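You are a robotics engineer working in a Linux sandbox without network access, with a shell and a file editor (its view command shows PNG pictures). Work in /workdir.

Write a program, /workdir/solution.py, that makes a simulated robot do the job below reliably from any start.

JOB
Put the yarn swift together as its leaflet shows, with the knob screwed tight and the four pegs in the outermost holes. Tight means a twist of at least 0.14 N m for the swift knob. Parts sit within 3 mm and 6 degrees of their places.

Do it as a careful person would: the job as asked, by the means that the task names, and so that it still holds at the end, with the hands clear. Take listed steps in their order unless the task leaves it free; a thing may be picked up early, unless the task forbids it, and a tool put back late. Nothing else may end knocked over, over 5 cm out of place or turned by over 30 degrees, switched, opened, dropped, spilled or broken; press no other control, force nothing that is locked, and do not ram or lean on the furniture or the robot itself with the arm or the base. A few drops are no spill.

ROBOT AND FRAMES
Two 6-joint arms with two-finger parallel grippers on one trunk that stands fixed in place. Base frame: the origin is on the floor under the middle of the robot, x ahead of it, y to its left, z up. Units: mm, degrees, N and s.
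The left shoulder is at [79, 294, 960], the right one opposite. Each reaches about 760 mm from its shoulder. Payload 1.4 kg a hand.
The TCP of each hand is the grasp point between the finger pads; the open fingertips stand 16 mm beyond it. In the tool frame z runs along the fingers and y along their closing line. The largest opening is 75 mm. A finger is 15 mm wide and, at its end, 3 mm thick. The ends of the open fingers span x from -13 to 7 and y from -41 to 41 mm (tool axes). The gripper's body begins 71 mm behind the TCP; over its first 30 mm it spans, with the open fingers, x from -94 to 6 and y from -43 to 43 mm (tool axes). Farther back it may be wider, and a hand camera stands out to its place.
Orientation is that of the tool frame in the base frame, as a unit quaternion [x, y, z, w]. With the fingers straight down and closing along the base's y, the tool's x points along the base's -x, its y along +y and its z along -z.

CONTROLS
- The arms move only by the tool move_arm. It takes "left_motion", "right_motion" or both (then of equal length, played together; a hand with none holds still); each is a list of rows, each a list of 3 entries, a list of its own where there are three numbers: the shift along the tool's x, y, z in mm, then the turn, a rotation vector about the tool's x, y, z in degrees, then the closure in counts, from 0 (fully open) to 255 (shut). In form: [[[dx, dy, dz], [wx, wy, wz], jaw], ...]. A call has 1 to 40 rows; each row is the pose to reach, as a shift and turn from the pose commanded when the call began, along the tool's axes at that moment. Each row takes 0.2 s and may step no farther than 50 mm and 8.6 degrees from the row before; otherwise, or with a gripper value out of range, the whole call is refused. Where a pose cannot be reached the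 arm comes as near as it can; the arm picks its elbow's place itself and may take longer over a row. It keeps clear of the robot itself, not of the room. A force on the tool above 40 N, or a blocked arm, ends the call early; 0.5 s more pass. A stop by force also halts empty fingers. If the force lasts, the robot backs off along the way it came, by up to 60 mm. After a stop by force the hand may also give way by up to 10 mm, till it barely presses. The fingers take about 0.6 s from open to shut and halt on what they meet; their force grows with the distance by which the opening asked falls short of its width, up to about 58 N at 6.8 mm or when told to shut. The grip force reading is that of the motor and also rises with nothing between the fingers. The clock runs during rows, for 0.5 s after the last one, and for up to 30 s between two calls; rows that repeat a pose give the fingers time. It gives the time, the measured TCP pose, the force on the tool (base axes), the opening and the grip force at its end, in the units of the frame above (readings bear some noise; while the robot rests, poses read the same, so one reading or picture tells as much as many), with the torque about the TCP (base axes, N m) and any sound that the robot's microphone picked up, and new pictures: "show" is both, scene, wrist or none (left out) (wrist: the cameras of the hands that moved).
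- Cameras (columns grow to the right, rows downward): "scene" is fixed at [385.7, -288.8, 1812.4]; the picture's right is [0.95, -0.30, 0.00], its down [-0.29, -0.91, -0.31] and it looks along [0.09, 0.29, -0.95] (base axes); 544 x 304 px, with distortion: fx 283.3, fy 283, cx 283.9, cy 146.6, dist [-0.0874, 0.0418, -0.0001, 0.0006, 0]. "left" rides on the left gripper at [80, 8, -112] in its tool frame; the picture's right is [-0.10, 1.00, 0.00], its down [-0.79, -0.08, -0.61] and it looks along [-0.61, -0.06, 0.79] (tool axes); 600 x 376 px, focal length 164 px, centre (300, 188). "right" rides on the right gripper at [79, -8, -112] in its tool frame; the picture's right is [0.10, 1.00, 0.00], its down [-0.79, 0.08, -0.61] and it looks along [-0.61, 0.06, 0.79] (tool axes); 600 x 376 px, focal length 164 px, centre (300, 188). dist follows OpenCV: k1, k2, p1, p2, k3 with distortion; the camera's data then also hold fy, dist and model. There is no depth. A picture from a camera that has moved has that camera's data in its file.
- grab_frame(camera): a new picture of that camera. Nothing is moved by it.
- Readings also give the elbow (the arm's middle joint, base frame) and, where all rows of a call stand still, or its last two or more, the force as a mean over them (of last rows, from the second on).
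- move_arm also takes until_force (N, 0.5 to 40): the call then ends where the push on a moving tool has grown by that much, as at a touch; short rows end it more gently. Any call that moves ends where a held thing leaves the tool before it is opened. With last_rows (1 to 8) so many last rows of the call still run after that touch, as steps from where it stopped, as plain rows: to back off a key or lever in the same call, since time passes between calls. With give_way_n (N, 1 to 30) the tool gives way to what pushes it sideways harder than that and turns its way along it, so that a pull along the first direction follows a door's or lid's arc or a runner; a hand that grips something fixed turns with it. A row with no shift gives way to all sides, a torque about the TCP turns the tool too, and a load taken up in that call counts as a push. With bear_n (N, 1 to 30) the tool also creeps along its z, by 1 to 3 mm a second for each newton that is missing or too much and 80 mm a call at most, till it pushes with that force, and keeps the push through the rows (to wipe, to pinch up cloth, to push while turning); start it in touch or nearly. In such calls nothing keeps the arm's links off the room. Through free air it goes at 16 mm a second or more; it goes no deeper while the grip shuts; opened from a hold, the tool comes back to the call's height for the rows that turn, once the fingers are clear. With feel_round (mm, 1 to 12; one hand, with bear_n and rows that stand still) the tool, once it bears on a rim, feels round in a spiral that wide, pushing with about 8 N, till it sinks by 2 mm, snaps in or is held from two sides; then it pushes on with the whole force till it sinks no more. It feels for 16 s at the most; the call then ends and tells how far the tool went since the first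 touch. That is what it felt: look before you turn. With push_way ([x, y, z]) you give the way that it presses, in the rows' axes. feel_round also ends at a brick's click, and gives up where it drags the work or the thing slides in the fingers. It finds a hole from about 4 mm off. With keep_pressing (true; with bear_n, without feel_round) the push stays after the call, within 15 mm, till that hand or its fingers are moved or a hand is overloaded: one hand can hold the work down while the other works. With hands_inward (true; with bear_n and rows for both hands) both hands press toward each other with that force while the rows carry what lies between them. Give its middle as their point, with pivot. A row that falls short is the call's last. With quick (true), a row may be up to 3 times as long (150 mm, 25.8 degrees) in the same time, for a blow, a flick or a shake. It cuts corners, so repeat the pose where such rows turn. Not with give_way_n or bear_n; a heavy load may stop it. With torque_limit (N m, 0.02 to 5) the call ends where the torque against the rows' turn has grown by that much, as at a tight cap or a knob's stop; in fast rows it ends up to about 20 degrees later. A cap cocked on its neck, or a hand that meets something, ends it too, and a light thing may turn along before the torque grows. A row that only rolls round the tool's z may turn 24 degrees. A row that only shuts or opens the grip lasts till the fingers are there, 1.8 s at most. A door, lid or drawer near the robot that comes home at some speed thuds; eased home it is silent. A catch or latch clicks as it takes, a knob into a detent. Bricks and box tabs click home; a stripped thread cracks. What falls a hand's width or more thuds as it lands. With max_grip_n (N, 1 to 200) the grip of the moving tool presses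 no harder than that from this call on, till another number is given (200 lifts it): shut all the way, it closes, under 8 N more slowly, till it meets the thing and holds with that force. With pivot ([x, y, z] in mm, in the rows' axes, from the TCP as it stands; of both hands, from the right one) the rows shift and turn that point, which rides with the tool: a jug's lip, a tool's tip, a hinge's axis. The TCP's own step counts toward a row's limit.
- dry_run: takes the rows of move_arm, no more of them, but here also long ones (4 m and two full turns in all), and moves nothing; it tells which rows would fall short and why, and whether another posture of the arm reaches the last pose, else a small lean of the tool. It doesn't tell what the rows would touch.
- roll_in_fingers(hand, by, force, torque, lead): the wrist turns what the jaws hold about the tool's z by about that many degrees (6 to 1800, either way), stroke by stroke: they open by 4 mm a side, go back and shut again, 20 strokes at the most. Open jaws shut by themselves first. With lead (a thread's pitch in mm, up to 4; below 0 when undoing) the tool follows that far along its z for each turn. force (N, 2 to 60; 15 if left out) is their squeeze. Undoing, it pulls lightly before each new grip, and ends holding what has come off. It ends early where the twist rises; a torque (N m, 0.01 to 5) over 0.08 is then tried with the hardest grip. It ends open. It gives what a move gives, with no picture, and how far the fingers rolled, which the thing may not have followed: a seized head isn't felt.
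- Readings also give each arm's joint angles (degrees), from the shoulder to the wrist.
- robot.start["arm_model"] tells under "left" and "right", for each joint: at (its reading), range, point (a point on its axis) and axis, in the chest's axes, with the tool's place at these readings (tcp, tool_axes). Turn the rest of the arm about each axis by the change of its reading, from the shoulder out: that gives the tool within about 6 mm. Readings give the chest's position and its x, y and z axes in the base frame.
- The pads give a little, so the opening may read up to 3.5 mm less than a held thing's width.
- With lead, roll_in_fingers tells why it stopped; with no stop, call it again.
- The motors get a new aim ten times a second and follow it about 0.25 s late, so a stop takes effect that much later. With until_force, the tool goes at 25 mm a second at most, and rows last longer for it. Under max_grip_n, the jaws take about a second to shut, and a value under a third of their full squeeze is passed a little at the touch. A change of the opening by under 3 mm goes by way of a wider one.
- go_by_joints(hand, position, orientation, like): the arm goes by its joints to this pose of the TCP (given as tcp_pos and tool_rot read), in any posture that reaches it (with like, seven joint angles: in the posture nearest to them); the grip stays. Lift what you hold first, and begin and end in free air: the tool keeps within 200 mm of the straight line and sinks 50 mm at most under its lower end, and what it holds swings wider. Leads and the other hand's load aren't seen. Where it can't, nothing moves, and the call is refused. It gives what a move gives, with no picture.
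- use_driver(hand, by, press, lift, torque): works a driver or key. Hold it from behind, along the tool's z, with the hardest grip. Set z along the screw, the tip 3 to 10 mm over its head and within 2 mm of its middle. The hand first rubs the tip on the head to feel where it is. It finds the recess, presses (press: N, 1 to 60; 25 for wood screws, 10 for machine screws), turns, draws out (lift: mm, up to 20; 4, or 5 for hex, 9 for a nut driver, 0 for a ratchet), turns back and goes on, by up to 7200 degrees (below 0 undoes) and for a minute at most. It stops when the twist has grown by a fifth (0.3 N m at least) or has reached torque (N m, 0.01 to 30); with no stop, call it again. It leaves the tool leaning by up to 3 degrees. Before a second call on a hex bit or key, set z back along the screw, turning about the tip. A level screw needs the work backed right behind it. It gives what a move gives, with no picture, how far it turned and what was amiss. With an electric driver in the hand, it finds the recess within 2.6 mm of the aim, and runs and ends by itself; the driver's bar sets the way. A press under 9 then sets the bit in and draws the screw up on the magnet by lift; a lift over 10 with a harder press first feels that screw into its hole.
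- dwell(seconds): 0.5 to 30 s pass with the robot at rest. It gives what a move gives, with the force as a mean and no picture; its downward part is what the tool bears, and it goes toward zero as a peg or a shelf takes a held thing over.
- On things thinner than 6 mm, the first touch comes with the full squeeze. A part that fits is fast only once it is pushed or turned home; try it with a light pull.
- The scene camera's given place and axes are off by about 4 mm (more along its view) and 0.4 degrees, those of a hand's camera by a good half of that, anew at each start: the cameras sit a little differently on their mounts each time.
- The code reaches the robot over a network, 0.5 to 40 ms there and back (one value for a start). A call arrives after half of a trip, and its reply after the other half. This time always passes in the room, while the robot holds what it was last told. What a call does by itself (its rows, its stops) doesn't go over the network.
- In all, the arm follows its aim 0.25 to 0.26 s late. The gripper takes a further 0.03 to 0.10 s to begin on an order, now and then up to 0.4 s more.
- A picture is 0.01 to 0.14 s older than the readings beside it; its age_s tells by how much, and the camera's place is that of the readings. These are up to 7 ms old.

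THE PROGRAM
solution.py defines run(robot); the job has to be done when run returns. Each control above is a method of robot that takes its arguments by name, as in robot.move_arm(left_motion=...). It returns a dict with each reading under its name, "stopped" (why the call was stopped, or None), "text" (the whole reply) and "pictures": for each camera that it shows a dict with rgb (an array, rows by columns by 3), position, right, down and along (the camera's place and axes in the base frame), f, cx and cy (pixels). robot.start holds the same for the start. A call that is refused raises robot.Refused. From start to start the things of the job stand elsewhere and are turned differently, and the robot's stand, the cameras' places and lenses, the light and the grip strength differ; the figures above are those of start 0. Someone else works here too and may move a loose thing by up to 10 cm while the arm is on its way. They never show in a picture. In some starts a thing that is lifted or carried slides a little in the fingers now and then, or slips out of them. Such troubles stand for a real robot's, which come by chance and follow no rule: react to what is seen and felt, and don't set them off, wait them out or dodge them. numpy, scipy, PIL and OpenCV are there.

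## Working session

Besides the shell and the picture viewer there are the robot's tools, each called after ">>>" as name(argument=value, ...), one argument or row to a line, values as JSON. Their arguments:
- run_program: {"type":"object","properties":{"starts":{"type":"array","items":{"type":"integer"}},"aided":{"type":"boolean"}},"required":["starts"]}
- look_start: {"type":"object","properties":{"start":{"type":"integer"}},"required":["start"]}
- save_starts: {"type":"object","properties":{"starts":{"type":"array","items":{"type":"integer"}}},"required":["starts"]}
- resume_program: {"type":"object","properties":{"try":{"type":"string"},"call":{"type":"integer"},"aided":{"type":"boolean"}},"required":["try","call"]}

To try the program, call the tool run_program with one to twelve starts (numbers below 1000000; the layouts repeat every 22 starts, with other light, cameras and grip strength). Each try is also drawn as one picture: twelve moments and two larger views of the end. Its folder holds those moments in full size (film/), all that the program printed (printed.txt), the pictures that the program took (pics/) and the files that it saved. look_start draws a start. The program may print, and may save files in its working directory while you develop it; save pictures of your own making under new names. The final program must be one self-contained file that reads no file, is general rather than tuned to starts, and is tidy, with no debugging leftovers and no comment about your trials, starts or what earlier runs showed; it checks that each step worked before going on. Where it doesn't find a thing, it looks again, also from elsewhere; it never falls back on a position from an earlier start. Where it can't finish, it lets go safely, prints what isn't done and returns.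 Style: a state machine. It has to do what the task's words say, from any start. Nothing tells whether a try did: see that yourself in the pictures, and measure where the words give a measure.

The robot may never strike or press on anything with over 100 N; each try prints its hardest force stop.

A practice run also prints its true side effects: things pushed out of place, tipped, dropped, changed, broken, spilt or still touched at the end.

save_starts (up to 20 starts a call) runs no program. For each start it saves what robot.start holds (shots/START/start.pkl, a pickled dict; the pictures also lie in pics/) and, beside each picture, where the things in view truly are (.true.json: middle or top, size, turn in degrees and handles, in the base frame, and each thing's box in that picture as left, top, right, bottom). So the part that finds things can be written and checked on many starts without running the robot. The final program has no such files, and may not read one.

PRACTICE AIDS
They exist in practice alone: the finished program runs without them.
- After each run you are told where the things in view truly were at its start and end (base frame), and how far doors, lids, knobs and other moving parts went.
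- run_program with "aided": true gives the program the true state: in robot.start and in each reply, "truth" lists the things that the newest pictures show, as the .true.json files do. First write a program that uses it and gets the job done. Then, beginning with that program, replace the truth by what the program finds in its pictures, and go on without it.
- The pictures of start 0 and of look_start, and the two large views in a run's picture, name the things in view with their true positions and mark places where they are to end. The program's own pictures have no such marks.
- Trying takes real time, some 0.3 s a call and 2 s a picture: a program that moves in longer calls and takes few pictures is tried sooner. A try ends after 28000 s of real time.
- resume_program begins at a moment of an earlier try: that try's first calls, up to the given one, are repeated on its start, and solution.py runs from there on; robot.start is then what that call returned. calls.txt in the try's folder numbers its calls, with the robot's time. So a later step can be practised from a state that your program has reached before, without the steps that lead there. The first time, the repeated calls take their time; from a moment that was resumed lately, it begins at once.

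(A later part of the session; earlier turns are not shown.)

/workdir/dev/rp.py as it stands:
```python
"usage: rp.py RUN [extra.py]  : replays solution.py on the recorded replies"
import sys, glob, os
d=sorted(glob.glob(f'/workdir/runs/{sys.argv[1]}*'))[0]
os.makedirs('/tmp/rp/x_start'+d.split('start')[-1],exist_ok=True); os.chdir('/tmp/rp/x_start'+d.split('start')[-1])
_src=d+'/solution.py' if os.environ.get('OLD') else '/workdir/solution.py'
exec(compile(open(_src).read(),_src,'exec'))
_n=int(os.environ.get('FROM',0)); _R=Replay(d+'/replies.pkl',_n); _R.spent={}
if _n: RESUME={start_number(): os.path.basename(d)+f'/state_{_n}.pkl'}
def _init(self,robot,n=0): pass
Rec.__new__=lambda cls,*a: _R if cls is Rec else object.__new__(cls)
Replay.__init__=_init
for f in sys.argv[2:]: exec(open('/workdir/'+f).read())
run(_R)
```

```bash
cd /workdir; dev/mk dev/head.py dev/full.py; sed -n '/def catch_thread/,/def pull/p' src/70_skills.py | sed -n 28,80p; python -m pyflakes solution.py 2>/dev/null | head; FROM=0 timeout 200 python dev/rp.py 044_start8 2>&1 | tail -3
```

```text
                return
            rim = np.clip(level, mouth - 3, mouth + 3)
        raise Trouble('the knob does not catch the thread')

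    @staticmethod
    @contextlib.contextmanager
    def rocking(bar):
        """For the time of a look, allow for a bar being pushed down at one end."""
        known = bar.cov
        bar.doubt((0, 0, 0, 0, 1, 0))
        try:
            yield
        finally:
            bar.T, bar.cov = upright(bar.T), known

    def plug(self, hand, seat, arm):
        """Sweep the held peg's pin over the hole till it drops in, and push it home."""
        peg, sweep = hand.load, 3.5 * np.sin(np.linspace(0, 2 * np.pi, 13)[1:])

        def measure():
            """The peg's offset from the hole, and how far it stands over its seat."""
            with self.rocking(arm):
                self.sight(hand, arm, (0, 0, 0, 0, 2, 0))
                offset = (peg.world() - seat())[:3, 3] * (1, 1, 0)
                return offset, self.miss(hand, seat)[2] if norm(offset) < 4 else np.inf

        depth = measure()[1] if norm(self.miss(hand, seat)[:3]) < PIN else np.inf
        for _ in range(3):
            if depth > 11.5:
                self.approach(hand, seat, PIN)
                hand.line(above(seat(), 9) @ inv(peg.T), 3)
            along, across = arm.world()[:3, :2].T
            aim_off = np.zeros(3)
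            for aside in np.outer((0, 0, 1.3, -1.3), across):
                if depth > 11.5:
                    hand.trace(shift(np.outer(sweep, along) + aside + aim_off) @ above(seat(), 9) @ inv(peg.T))
                    offset, depth = measure()
                    aim_off = np.clip(aim_off + .7 * (aside - offset), -3.5, 3.5)
            for push in (3, 6):
                if depth < 11.5:
                    hand.line(above(seat(), -push) @ inv(peg.T), 3)
                    depth = measure()[1]
                    if depth < 2 + push / 3:
                        return
        raise Trouble('the peg does not go into its hole')

    def pull(self, part):
replay ends at 43 grab_frame
```

>>> run_program(
  starts=[5,15,18,7,0,1,2,19,20,9,36,37],
)

```text
start 5: the program ran to its end; ended at 847 s after 469 calls; force stops 0; side effects: none; picture: runs/045_start5/film.png
truly, at the start (base frame, mm): cross foot middle [482.0, -412.0, 757.0], turned 104.0 degrees; nylon spacer middle [513.0, -235.0, 760.0], turned -76.0 degrees; wooden washer middle [575.0, -328.0, 755.0], turned 143.0 degrees; swift arm middle [587.0, 53.0, 758.0], turned -90.0 degrees; swift arm middle [648.0, -7.0, 758.0], turned -90.0 degrees; skein peg middle [472.0, 353.0, 816.0], turned -90.0 degrees; skein peg middle [472.0, 303.0, 816.0], turned -90.0 degrees; skein peg middle [472.0, 253.0, 816.0], turned -90.0 degrees; skein peg middle [472.0, 203.0, 816.0], turned -90.0 degrees; swift knob middle [497.0, -102.0, 759.0], turned -70.0 degrees; swift base middle [472.0, 23.0, 790.0], turned -45.0 degrees; blue parts board middle [522.0, 23.0, 754.0], turned -90.0 degrees
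truly, at the end (base frame, mm): cross foot middle [471.0, 22.0, 759.0], turned -136.0 degrees; nylon spacer middle [471.0, 22.0, 780.0], turned -26.0 degrees; wooden washer middle [471.0, 22.0, 815.0], turned -115.0 degrees; swift arm middle [471.0, 22.0, 800.0], turned -49.0 degrees; swift arm middle [471.0, 22.0, 800.0], turned -138.0 degrees; skein peg middle [620.0, 156.0, 856.0], turned -123.0 degrees; skein peg middle [601.0, -129.0, 856.0], turned -124.0 degrees; skein peg middle [340.0, 173.0, 856.0], turned -79.0 degrees; skein peg middle [322.0, -112.0, 856.0], turned -48.0 degrees; swift knob middle [471.0, 22.0, 832.0], turned -127.0 degrees
END [] {} real 1704 cpu 80

start 15: the program ran to its end; ended at 328 s after 165 calls; force stops 0; side effects: swift arm is still touched; picture: runs/045_start15/film.png
truly, at the start (base frame, mm): cross foot middle [483.0, -397.0, 759.0], turned 95.0 degrees; nylon spacer middle [522.0, -179.0, 760.0], turned 97.0 degrees; wooden washer middle [423.0, -149.0, 755.0], turned -72.0 degrees; swift arm middle [637.0, 3.0, 758.0], turned -90.0 degrees; swift arm middle [698.0, -57.0, 758.0], turned -90.0 degrees; skein peg middle [522.0, 303.0, 816.0], turned -90.0 degrees; skein peg middle [522.0, 253.0, 816.0], turned -90.0 degrees; skein peg middle [522.0, 203.0, 816.0], turned -90.0 degrees; skein peg middle [522.0, 153.0, 816.0], turned -90.0 degrees; swift knob middle [638.0, -415.0, 759.0], turned 23.0 degrees
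truly, at the end (base frame, mm): cross foot middle [518.0, -29.0, 759.0], turned -136.0 degrees; nylon spacer middle [518.0, -29.0, 780.0], turned 110.0 degrees; wooden washer middle [423.0, -149.0, 755.0], turned -72.0 degrees; swift arm middle [519.0, -29.0, 800.0], turned -105.0 degrees; swift arm middle [652.0, -42.0, 788.0], turned -82.0 degrees; skein peg middle [522.0, 303.0, 816.0], turned -90.0 degrees; skein peg middle [522.0, 253.0, 816.0], turned -90.0 degrees; skein peg middle [522.0, 203.0, 816.0], turned -90.0 degrees; skein peg middle [522.0, 153.0, 816.0], turned -90.0 degrees; swift knob middle [638.0, -415.0, 759.0], turned 23.0 degrees; blue parts board middle [572.0, -27.0, 754.0], turned -90.0 degrees; swift base middle [518.0, -29.0, 790.0], turned -46.0 degrees; yarn swift leaflet middle [895.0, 73.0, 873.0], turned -81.0 degrees
!! 122 upper/fetch: the upper is not where it was ['pick']
!! 149 upper/insert: the upper is not where it was ['thread', 'approach', 'hover']
!! 151 upper/recover: the left arm cannot reach that far ['set_down', 'put_back', 'line']
!! 155 upper/insert: the upper is not where it was ['thread', 'approach', 'hover']
!! 157 upper/recover: the left arm cannot reach that far ['set_down', 'put_back', 'line']
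!! 161 upper/insert: the upper is not where it was ['thread', 'approach', 'hover']
!! 163 upper/recover: the left arm cannot reach that far ['set_down', 'put_back', 'line']
!! 165 upper/give_up: the left arm cannot reach that far ['set_down', 'put_back', 'line']
Not done: upper, washer, knob, tightening, peg1, peg2, peg3, peg4, inspection; the left arm cannot reach that far.
END ['upper', 'washer', 'knob', 'tightening', 'peg1', 'peg2', 'peg3', 'peg4', 'inspection'] {'upper': 8} real 752 cpu 60

start 18: the program ran to its end; ended at 1133 s after 638 calls; force stops 0; side effects: none; picture: runs/045_start18/film.png
truly, at the start (base frame, mm): cross foot middle [448.0, -185.0, 759.0], turned 152.0 degrees; nylon spacer middle [474.0, -60.0, 760.0], turned 98.0 degrees; wooden washer middle [478.0, -332.0, 753.0], turned 27.0 degrees; swift arm middle [587.0, 103.0, 758.0], turned -90.0 degrees; swift arm middle [648.0, 43.0, 758.0], turned -90.0 degrees; skein peg middle [472.0, 403.0, 816.0], turned -90.0 degrees; skein peg middle [472.0, 353.0, 816.0], turned -90.0 degrees; skein peg middle [472.0, 303.0, 816.0], turned -90.0 degrees; skein peg middle [472.0, 253.0, 816.0], turned -90.0 degrees; swift knob middle [600.0, -174.0, 759.0], turned 82.0 degrees
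truly, at the end (base frame, mm): cross foot middle [470.0, 72.0, 759.0], turned -136.0 degrees; nylon spacer middle [470.0, 71.0, 780.0], turned 116.0 degrees; wooden washer middle [470.0, 71.0, 815.0], turned 150.0 degrees; swift arm middle [470.0, 72.0, 800.0], turned -48.0 degrees; swift arm middle [470.0, 72.0, 800.0], turned 43.0 degrees; skein peg middle [617.0, 207.0, 856.0], turned -83.0 degrees; skein peg middle [604.0, -77.0, 856.0], turned -148.0 degrees; skein peg middle [323.0, -63.0, 856.0], turned -55.0 degrees; skein peg middle [336.0, 220.0, 856.0], turned 77.0 degrees; swift knob middle [470.0, 72.0, 832.0], turned 179.0 degrees
  STOP 119 t: 208.9
left_tcp_pos: [605.8, 105.0, 922.5]
left_tool_rot: [0.673, 0.635, -0.187, 0.33]
left_wrist_force: [-4.6, 1.0, -1.5]
left_torque: [0.01, 0.03, 0.01]
left_width: 0.0
left_grip_force: 45.1
left_joint angles: [12.5, 59.8, 0.0, 33.5, 63.3, 51.0, -72.5]
left_elbow: [302.0, 246.0, 1093.0]
right_tc
!! 119 upper/insert: the left arm stopped: stopped in row 9 (left hand): the held thing left the tool; the commanded pose is now the measured one ['thread', 'approach', 'travel']
!! 166 washer/fetch: the washer is not where it was ['pick', 'sight']
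!! 288 knob/insert: the knob does not catch the thread ['catch_thread']
!! 357 knob/insert: the knob does not catch the thread ['catch_thread']
!! 627 inspection/inspect: the peg4 does not show in its place []
END [] {'upper': 1, 'washer': 1, 'knob': 2, 'inspection': 1} real 2469 cpu 110

start 7: the program ran to its end; ended at 933 s after 529 calls; force stops 0; side effects: none; picture: runs/045_start7/film.png
truly, at the start (base frame, mm): cross foot middle [462.0, -371.0, 758.0], turned 69.0 degrees; nylon spacer middle [574.0, -412.0, 751.0], turned -111.0 degrees; wooden washer middle [367.0, -299.0, 753.0], turned -62.0 degrees; swift arm middle [587.0, 53.0, 758.0], turned -90.0 degrees; swift arm middle [648.0, -7.0, 758.0], turned -90.0 degrees; skein peg middle [472.0, 353.0, 816.0], turned -90.0 degrees; skein peg middle [472.0, 303.0, 816.0], turned -90.0 degrees; skein peg middle [472.0, 253.0, 816.0], turned -90.0 degrees; skein peg middle [472.0, 203.0, 816.0], turned -90.0 degrees; swift knob middle [558.0, -296.0, 759.0], turned -128.0 degrees; swift base middle [472.0, 23.0, 790.0], turned -45.0 degrees; blue parts board middle [522.0, 23.0, 754.0], turned -90.0 degrees
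truly, at the end (base frame, mm): cross foot middle [465.0, 20.0, 759.0], turned -136.0 degrees; nylon spacer middle [464.0, 20.0, 780.0], turned -62.0 degrees; wooden washer middle [465.0, 20.0, 815.0], turned -160.0 degrees; swift arm middle [464.0, 20.0, 800.0], turned -138.0 degrees; swift arm middle [464.0, 20.0, 800.0], turned 130.0 degrees; skein peg middle [594.0, -132.0, 856.0], turned 120.0 degrees; skein peg middle [315.0, -113.0, 856.0], turned -148.0 degrees; skein peg middle [335.0, 172.0, 856.0], turned 97.0 degrees; skein peg middle [614.0, 152.0, 856.0], turned 164.0 degrees; swift knob middle [465.0, 20.0, 832.0], turned -55.0 degrees
truly, parts that move: cream kit box right lid wing turns from 90 (shut) to 0 (open) degrees: 0 at the start, 0 to 0 on the way, 0 at the end; cream kit box right back ear turns from 90 (shut) to 0 (open) degrees: 0 at the start, 0 to 0 on the way, 0 at the end; cream kit box right side turns from 90 (shut) to 0 (open) degrees: 0 at the start, 0 to 0 on the way, 0 at the end; cream kit box right front ear turns from 90 (shut) to 0 (open) degrees: -0 at the start, -0 to -0 on the way, -0 at the end
  STOP 23 t: 58.8
left_tcp_pos: [280.8, 427.8, 973.8]
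left_tool_rot: [-0.002, 0.995, 0.009, 0.095]
left_wrist_force: [0.9, -0.3, 0.7]
left_torque: [-0.04, 0.03, 0.01]
left_width: 74.9
left_grip_force: 0.1
left_joint angles: [-28.3, -4.6, 0.0, 109.5, 65.0, 85.7, -27.7]
left_elbow: [59.1, 299.0, 1223.1]
right_t
!! 23 foot/insert: the right arm stopped: stopped in row 10 (right hand): the held thing left the tool; the commanded pose is now the measured one ['thread', 'approach', 'travel']
  STOP 47 t: 94.8
left_tcp_pos: [280.8, 427.8, 973.9]
left_tool_rot: [-0.002, 0.995, 0.009, 0.095]
left_wrist_force: [0.7, 0.5, 0.0]
left_torque: [-0.01, 0.01, -0.01]
left_width: 74.9
left_grip_force: 0.0
left_joint angles: [-28.3, -4.6, 0.0, 109.5, 65.0, 85.7, -27.7]
left_elbow: [59.1, 299.0, 1223.1]
right_t
!! 47 foot/insert: the right arm stopped: stopped in row 9 (right hand): the held thing left the tool; the commanded pose is now the measured one ['thread', 'approach', 'travel']
END [] {'foot': 2} real 1827 cpu 90

start 0: the program ran to its end; ended at 761 s after 417 calls; force stops 0; side effects: none; picture: runs/045_start0/film.png
truly, at the start (base frame, mm): cross foot middle [373.0, -214.0, 759.0], turned 83.0 degrees; nylon spacer middle [526.0, -386.0, 757.0], turned -2.0 degrees; wooden washer middle [543.0, -237.0, 755.0], turned 76.0 degrees; swift arm middle [587.0, 53.0, 758.0], turned -90.0 degrees; swift arm middle [648.0, -7.0, 758.0], turned -90.0 degrees; skein peg middle [472.0, 353.0, 816.0], turned -90.0 degrees; skein peg middle [472.0, 303.0, 816.0], turned -90.0 degrees; skein peg middle [472.0, 253.0, 816.0], turned -90.0 degrees; skein peg middle [472.0, 203.0, 816.0], turned -90.0 degrees; swift knob middle [565.0, -291.0, 759.0], turned -40.0 degrees; swift base middle [472.0, 23.0, 790.0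], turned -45.0 degrees; blue parts board middle [522.0, 23.0, 754.0], turned -90.0 degrees
truly, at the end (base frame, mm): cross foot middle [460.0, 27.0, 759.0], turned 43.0 degrees; nylon spacer middle [460.0, 27.0, 780.0], turned 58.0 degrees; wooden washer middle [461.0, 27.0, 815.0], turned 71.0 degrees; swift arm middle [461.0, 27.0, 800.0], turned -136.0 degrees; swift arm middle [461.0, 27.0, 800.0], turned -47.0 degrees; skein peg middle [598.0, -119.0, 856.0], turned 163.0 degrees; skein peg middle [318.0, -113.0, 856.0], turned 134.0 degrees; skein peg middle [324.0, 172.0, 856.0], turned 102.0 degrees; skein peg middle [604.0, 167.0, 856.0], turned -150.0 degrees; swift knob middle [460.0, 27.0, 832.0], turned 25.0 degrees
END [] {} real 1548 cpu 66

start 1: the program ran to its end; ended at 764 s after 450 calls; force stops 0; side effects: none; picture: runs/045_start1/film.png
truly, at the start (base frame, mm): cross foot middle [391.0, -382.0, 759.0], turned -104.0 degrees; nylon spacer middle [568.0, -408.0, 760.0], turned 27.0 degrees; wooden washer middle [631.0, -457.0, 755.0], turned -116.0 degrees; swift arm middle [587.0, -97.0, 758.0], turned -90.0 degrees; swift arm middle [648.0, -157.0, 758.0], turned -90.0 degrees; skein peg middle [472.0, 203.0, 816.0], turned -90.0 degrees; skein peg middle [472.0, 153.0, 816.0], turned -90.0 degrees; skein peg middle [472.0, 103.0, 816.0], turned -90.0 degrees; skein peg middle [472.0, 53.0, 816.0], turned -90.0 degrees; swift knob middle [536.0, -468.0, 759.0], turned 136.0 degrees; swift base middle [472.0, -127.0, 790.0], turned -45.0 degrees; blue parts board middle [522.0, -127.0, 754.0], turned -90.0 degrees
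truly, at the end (base frame, mm): cross foot middle [470.0, -127.0, 759.0], turned 44.0 degrees; nylon spacer middle [470.0, -127.0, 780.0], turned 72.0 degrees; wooden washer middle [470.0, -127.0, 815.0], turned -58.0 degrees; swift arm middle [470.0, -127.0, 800.0], turned -94.0 degrees; swift arm middle [470.0, -127.0, 800.0], turned 176.0 degrees; skein peg middle [670.0, -141.0, 856.0], turned -172.0 degrees; skein peg middle [455.0, -326.0, 856.0], turned -62.0 degrees; skein peg middle [485.0, 72.0, 856.0], turned -117.0 degrees; skein peg middle [271.0, -114.0, 856.0], turned -127.0 degrees; swift knob middle [470.0, -127.0, 832.0], turned -178.0 degrees
!! 169 knob/fetch: the knob lies elsewhere ['pick']
!! 172 knob/fetch: the knob lies elsewhere ['pick']
!! 178 knob/fetch: the knob lies elsewhere ['pick']
!! 424 peg4/insert: the peg does not go into its hole ['plug']
!! 437 peg4/insert: the peg does not go into its hole ['plug']
!! 441 peg4/fetch: the peg lies elsewhere ['pick']
!! 443 peg4/fetch: the peg lies elsewhere ['pick']
!! 445 peg4/fetch: the peg lies elsewhere ['pick']
!! 447 peg4/fetch: the peg lies elsewhere ['pick']
!! 449 peg4/fetch: the peg lies elsewhere ['pick']
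Not done: peg4, inspection; the peg lies elsewhere.
END ['peg4', 'inspection'] {'knob': 3, 'peg4': 7} real 1640 cpu 75

start 2: the program ran to its end; ended at 1085 s after 580 calls; force stops 0; side effects: none; picture: runs/045_start2/film.png
truly, at the start (base frame, mm): cross foot middle [472.0, -297.0, 759.0], turned -90.0 degrees; nylon spacer middle [470.0, -486.0, 751.0], turned 75.0 degrees; wooden washer middle [407.0, -216.0, 746.0], turned 119.0 degrees; swift arm middle [637.0, 3.0, 758.0], turned -90.0 degrees; swift arm middle [698.0, -57.0, 758.0], turned -90.0 degrees; skein peg middle [522.0, 303.0, 816.0], turned -90.0 degrees; skein peg middle [522.0, 253.0, 816.0], turned -90.0 degrees; skein peg middle [522.0, 203.0, 816.0], turned -90.0 degrees; skein peg middle [522.0, 153.0, 816.0], turned -90.0 degrees; swift knob middle [531.0, -154.0, 759.0], turned 151.0 degrees; swift base middle [522.0, -27.0, 790.0], turned -45.0 degrees; blue parts board middle [572.0, -27.0, 754.0], turned -90.0 degrees
truly, at the end (base frame, mm): cross foot middle [511.0, -30.0, 759.0], turned -136.0 degrees; nylon spacer middle [511.0, -30.0, 780.0], turned 145.0 degrees; wooden washer middle [512.0, -31.0, 815.0], turned -143.0 degrees; swift arm middle [511.0, -30.0, 800.0], turned -45.0 degrees; swift arm middle [511.0, -30.0, 800.0], turned -136.0 degrees; skein peg middle [656.0, 108.0, 856.0], turned -35.0 degrees; skein peg middle [652.0, -172.0, 856.0], turned -111.0 degrees; skein peg middle [370.0, 111.0, 856.0], turned -35.0 degrees; skein peg middle [367.0, -169.0, 856.0], turned -38.0 degrees; swift knob middle [512.0, -30.0, 832.0], turned 104.0 degrees
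!! 222 knob/insert: the knob does not catch the thread ['catch_thread']
!! 277 knob/insert: the knob does not catch the thread ['catch_thread']
END [] {'knob': 2} real 2389 cpu 99

start 19: the program ran to its end; ended at 1027 s after 569 calls; force stops 0; side effects: none; picture: runs/045_start19/film.png
truly, at the start (base frame, mm): cross foot middle [510.0, -511.0, 755.0], turned 161.0 degrees; nylon spacer middle [487.0, -413.0, 760.0], turned 62.0 degrees; wooden washer middle [598.0, -384.0, 755.0], turned 112.0 degrees; swift arm middle [587.0, -47.0, 758.0], turned -90.0 degrees; swift arm middle [648.0, -107.0, 758.0], turned -90.0 degrees; skein peg middle [472.0, 253.0, 816.0], turned -90.0 degrees; skein peg middle [472.0, 203.0, 816.0], turned -90.0 degrees; skein peg middle [472.0, 153.0, 816.0], turned -90.0 degrees; skein peg middle [472.0, 103.0, 816.0], turned -90.0 degrees; swift knob middle [416.0, -310.0, 759.0], turned 94.0 degrees; swift base middle [472.0, -77.0, 790.0], turned -45.0 degrees; blue parts board middle [522.0, -77.0, 754.0], turned -90.0 degrees
truly, at the end (base frame, mm): cross foot middle [456.0, -92.0, 759.0], turned -137.0 degrees; nylon spacer middle [457.0, -92.0, 780.0], turned 98.0 degrees; wooden washer middle [456.0, -92.0, 815.0], turned 166.0 degrees; swift arm middle [456.0, -92.0, 800.0], turned -103.0 degrees; swift arm middle [456.0, -93.0, 800.0], turned 168.0 degrees; skein peg middle [651.0, -135.0, 856.0], turned 158.0 degrees; skein peg middle [500.0, 103.0, 856.0], turned -120.0 degrees; skein peg middle [409.0, -286.0, 857.0], turned 179.0 degrees; skein peg middle [261.0, -49.0, 856.0], turned 140.0 degrees; swift knob middle [456.0, -92.0, 832.0], turned -154.0 degrees
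!! 74 foot/insert: the foot does not go down the bolt ['thread']
!! 114 foot/insert: the foot does not go down the bolt ['thread']
!! 534 peg4/insert: the peg does not go into its hole ['plug']
!! 547 peg4/insert: the peg does not go into its hole ['plug']
!! 551 peg4/fetch: the peg lies elsewhere ['pick']
!! 560 peg4/fetch: the peg lies elsewhere ['pick']
!! 564 peg4/fetch: the peg lies elsewhere ['pick']
!! 566 peg4/fetch: the peg lies elsewhere ['pick']
!! 568 peg4/fetch: the peg lies elsewhere ['pick']
Not done: peg4, inspection; the peg lies elsewhere.
END ['peg4', 'inspection'] {'foot': 2, 'peg4': 7} real 2528 cpu 104

start 20: the program ran to its end; ended at 918 s after 496 calls; force stops 0; side effects: none; picture: runs/045_start20/film.png
truly, at the start (base frame, mm): cross foot middle [416.0, -418.0, 758.0], turned 103.0 degrees; nylon spacer middle [543.0, -437.0, 757.0], turned 169.0 degrees; wooden washer middle [627.0, -352.0, 755.0], turned -159.0 degrees; swift arm middle [587.0, 3.0, 758.0], turned -90.0 degrees; swift arm middle [648.0, -57.0, 758.0], turned -90.0 degrees; skein peg middle [472.0, 303.0, 816.0], turned -90.0 degrees; skein peg middle [472.0, 253.0, 816.0], turned -90.0 degrees; skein peg middle [472.0, 203.0, 816.0], turned -90.0 degrees; skein peg middle [472.0, 153.0, 816.0], turned -90.0 degrees; swift knob middle [374.0, -207.0, 759.0], turned 41.0 degrees; swift base middle [472.0, -27.0, 790.0], turned -45.0 degrees; blue parts board middle [522.0, -27.0, 754.0], turned -90.0 degrees
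truly, at the end (base frame, mm): cross foot middle [466.0, -32.0, 759.0], turned -138.0 degrees; nylon spacer middle [467.0, -32.0, 780.0], turned -138.0 degrees; wooden washer middle [466.0, -32.0, 815.0], turned -160.0 degrees; swift arm middle [467.0, -32.0, 800.0], turned -139.0 degrees; swift arm middle [467.0, -32.0, 800.0], turned 130.0 degrees; skein peg middle [595.0, -185.0, 856.0], turned 51.0 degrees; skein peg middle [316.0, -163.0, 856.0], turned -171.0 degrees; skein peg middle [338.0, 121.0, 856.0], turned -134.0 degrees; skein peg middle [617.0, 99.0, 856.0], turned 62.0 degrees; swift knob middle [466.0, -32.0, 832.0], turned 135.0 degrees
!! 475 inspection/inspect: the peg2 does not show in its place []
END [] {'inspection': 1} real 1962 cpu 87

start 9: the program ran to its end; ended at 753 s after 405 calls; force stops 0; side effects: none; picture: runs/045_start9/film.png
truly, at the start (base frame, mm): cross foot middle [362.0, -384.0, 757.0], turned -83.0 degrees; nylon spacer middle [459.0, -328.0, 760.0], turned 30.0 degrees; wooden washer middle [350.0, -200.0, 746.0], turned 112.0 degrees; swift arm middle [587.0, -47.0, 758.0], turned -90.0 degrees; swift arm middle [648.0, -107.0, 758.0], turned -90.0 degrees; skein peg middle [472.0, 253.0, 816.0], turned -90.0 degrees; skein peg middle [472.0, 203.0, 816.0], turned -90.0 degrees; skein peg middle [472.0, 153.0, 816.0], turned -90.0 degrees; skein peg middle [472.0, 103.0, 816.0], turned -90.0 degrees; swift knob middle [535.0, -218.0, 759.0], turned -65.0 degrees; swift base middle [472.0, -77.0, 790.0], turned -45.0 degrees; blue parts board middle [522.0, -77.0, 754.0], turned -90.0 degrees
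truly, at the end (base frame, mm): cross foot middle [458.0, -81.0, 759.0], turned 43.0 degrees; nylon spacer middle [458.0, -82.0, 780.0], turned 4.0 degrees; wooden washer middle [458.0, -82.0, 815.0], turned 155.0 degrees; swift arm middle [458.0, -82.0, 800.0], turned -135.0 degrees; swift arm middle [458.0, -82.0, 800.0], turned 134.0 degrees; skein peg middle [596.0, -226.0, 856.0], turned -167.0 degrees; skein peg middle [316.0, -223.0, 856.0], turned 146.0 degrees; skein peg middle [599.0, 59.0, 856.0], turned -146.0 degrees; skein peg middle [319.0, 63.0, 856.0], turned 122.0 degrees; swift knob middle [458.0, -81.0, 832.0], turned -29.0 degrees
END [] {} real 1585 cpu 71

start 36: the program ran to its end; ended at 850 s after 486 calls; force stops 0; side effects: none; picture: runs/045_start36/film.png
truly, at the start (base frame, mm): cross foot middle [532.0, -306.0, 759.0], turned 13.0 degrees; nylon spacer middle [521.0, -225.0, 760.0], turned -130.0 degrees; wooden washer middle [548.0, -417.0, 755.0], turned -84.0 degrees; swift arm middle [637.0, 3.0, 758.0], turned -90.0 degrees; swift arm middle [698.0, -57.0, 758.0], turned -90.0 degrees; skein peg middle [522.0, 303.0, 816.0], turned -90.0 degrees; skein peg middle [522.0, 253.0, 816.0], turned -90.0 degrees; skein peg middle [522.0, 203.0, 816.0], turned -90.0 degrees; skein peg middle [522.0, 153.0, 816.0], turned -90.0 degrees; swift knob middle [404.0, -198.0, 750.0], turned 160.0 degrees; swift base middle [522.0, -27.0, 790.0], turned -45.0 degrees; blue parts board middle [572.0, -27.0, 754.0], turned -90.0 degrees
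truly, at the end (base frame, mm): cross foot middle [518.0, -30.0, 759.0], turned 44.0 degrees; nylon spacer middle [518.0, -30.0, 780.0], turned -84.0 degrees; wooden washer middle [518.0, -29.0, 815.0], turned 15.0 degrees; swift arm middle [518.0, -30.0, 800.0], turned -49.0 degrees; swift arm middle [518.0, -30.0, 800.0], turned -139.0 degrees; skein peg middle [669.0, 102.0, 856.0], turned -79.0 degrees; skein peg middle [649.0, -181.0, 856.0], turned -127.0 degrees; skein peg middle [388.0, 122.0, 856.0], turned -14.0 degrees; skein peg middle [368.0, -161.0, 856.0], turned -16.0 degrees; swift knob middle [518.0, -30.0, 832.0], turned -151.0 degrees
END [] {} real 1808 cpu 83

start 37: the program ran to its end; ended at 1007 s after 568 calls; force stops 0; side effects: none; picture: runs/045_start37/film.png
truly, at the start (base frame, mm): cross foot middle [483.0, -397.0, 759.0], turned 95.0 degrees; nylon spacer middle [522.0, -179.0, 760.0], turned 97.0 degrees; wooden washer middle [423.0, -149.0, 755.0], turned -72.0 degrees; swift arm middle [637.0, 3.0, 758.0], turned -90.0 degrees; swift arm middle [698.0, -57.0, 758.0], turned -90.0 degrees; skein peg middle [522.0, 303.0, 816.0], turned -90.0 degrees; skein peg middle [522.0, 253.0, 816.0], turned -90.0 degrees; skein peg middle [522.0, 203.0, 816.0], turned -90.0 degrees; skein peg middle [522.0, 153.0, 816.0], turned -90.0 degrees; swift knob middle [638.0, -415.0, 759.0], turned 23.0 degrees
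truly, at the end (base frame, mm): cross foot middle [511.0, -26.0, 759.0], turned -135.0 degrees; nylon spacer middle [511.0, -26.0, 780.0], turned 133.0 degrees; wooden washer middle [511.0, -26.0, 815.0], turned 49.0 degrees; swift arm middle [511.0, -25.0, 800.0], turned -48.0 degrees; swift arm middle [511.0, -25.0, 800.0], turned 41.0 degrees; skein peg middle [662.0, 106.0, 856.0], turned -65.0 degrees; skein peg middle [645.0, -174.0, 856.0], turned -176.0 degrees; skein peg middle [378.0, 123.0, 856.0], turned -34.0 degrees; skein peg middle [360.0, -156.0, 856.0], turned -2.0 degrees; swift knob middle [511.0, -26.0, 832.0], turned 117.0 degrees
!! 233 knob/insert: the right arm cannot reach that far ['catch_thread', 'line']
END [] {'knob': 1} real 2152 cpu 96
```

```bash
cd /workdir && ls && wc -l src/*.py dev/*.py && ls runs | tail -20
```

```text
dev
pics
runs
shots
solution.py
src
start0
v
   124 src/10_math.py
   178 src/20_shapes.py
   215 src/30_vision.py
   350 src/40_hand.py
   198 src/50_bench.py
   238 src/60_find.py
   368 src/70_skills.py
   240 src/80_job.py
    12 dev/e1.py
    42 dev/e2.py
    25 dev/e3.py
    31 dev/e4.py
    12 dev/f1.py
    20 dev/f2.py
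    22 dev/f3.py
    13 dev/f4.py
    22 dev/fake.py
    79 dev/full.py
   104 dev/head.py
    18 dev/leaf.py
   123 dev/lib0.py
    37 dev/log.py
    12 dev/ov.py
     1 dev/p0.py
    13 dev/p_dbg.py
     6 dev/p_follow.py
     6 dev/p_frames.py
     7 dev/p_merit.py
    11 dev/p_moves.py
     6 dev/p_s340.py
     8 dev/p_save.py
     5 dev/p_up.py
     7 dev/p_wide.py
    13 dev/rp.py
    15 dev/show.py
     7 dev/sub.py
    14 dev/t1.py
    21 dev/t10.py
    13 dev/t11.py
    13 dev/t12.py
    23 dev/t13.py
    15 dev/t14.py
    25 dev/t15.py
    16 dev/t16.py
    18 dev/t17.py
    15 dev/t18.py
    18 dev/t19.py
    16 dev/t2.py
     9 dev/t20.py
    15 dev/t21.py
    25 dev/t22.py
    20 dev/t23.py
    17 dev/t3.py
    19 dev/t30.py
    21 dev/t31.py
    14 dev/t32.py
    27 dev/t33.py
    11 dev/t34.py
    11 dev/t35.py
    39 dev/t36.py
    40 dev/t37.py
    52 dev/t4.py
    38 dev/t5.py
    12 dev/t6.py
    29 dev/t7.py
    30 dev/t8.py
    60 dev/t9.py
    12 dev/tracer.py
   239 dev/vis0.py
    39 dev/x1.py
     6 dev/x10.py
    32 dev/x11.py
    29 dev/x12.py
    30 dev/x13.py
    16 dev/x14.py
    28 dev/x15.py
    14 dev/x16.py
    16 dev/x17.py
    28 dev/x18.py
    25 dev/x19.py
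    19 dev/x2.py
     0 dev/x20.py
    28 dev/x21.py
    30 dev/x22.py
    16 dev/x3.py
     8 dev/x4.py
    23 dev/x5.py
    27 dev/x6.py
    20 dev/x7.py
    35 dev/x8.py
    30 dev/x9.py
    12 dev/xfail.py
    14 dev/xlag.py
  4060 total
044_start14
044_start15
044_start16
044_start18
044_start5
044_start6
044_start7
044_start8
045_start0
045_start1
045_start15
045_start18
045_start19
045_start2
045_start20
045_start36
045_start37
045_start5
045_start7
045_start9
```

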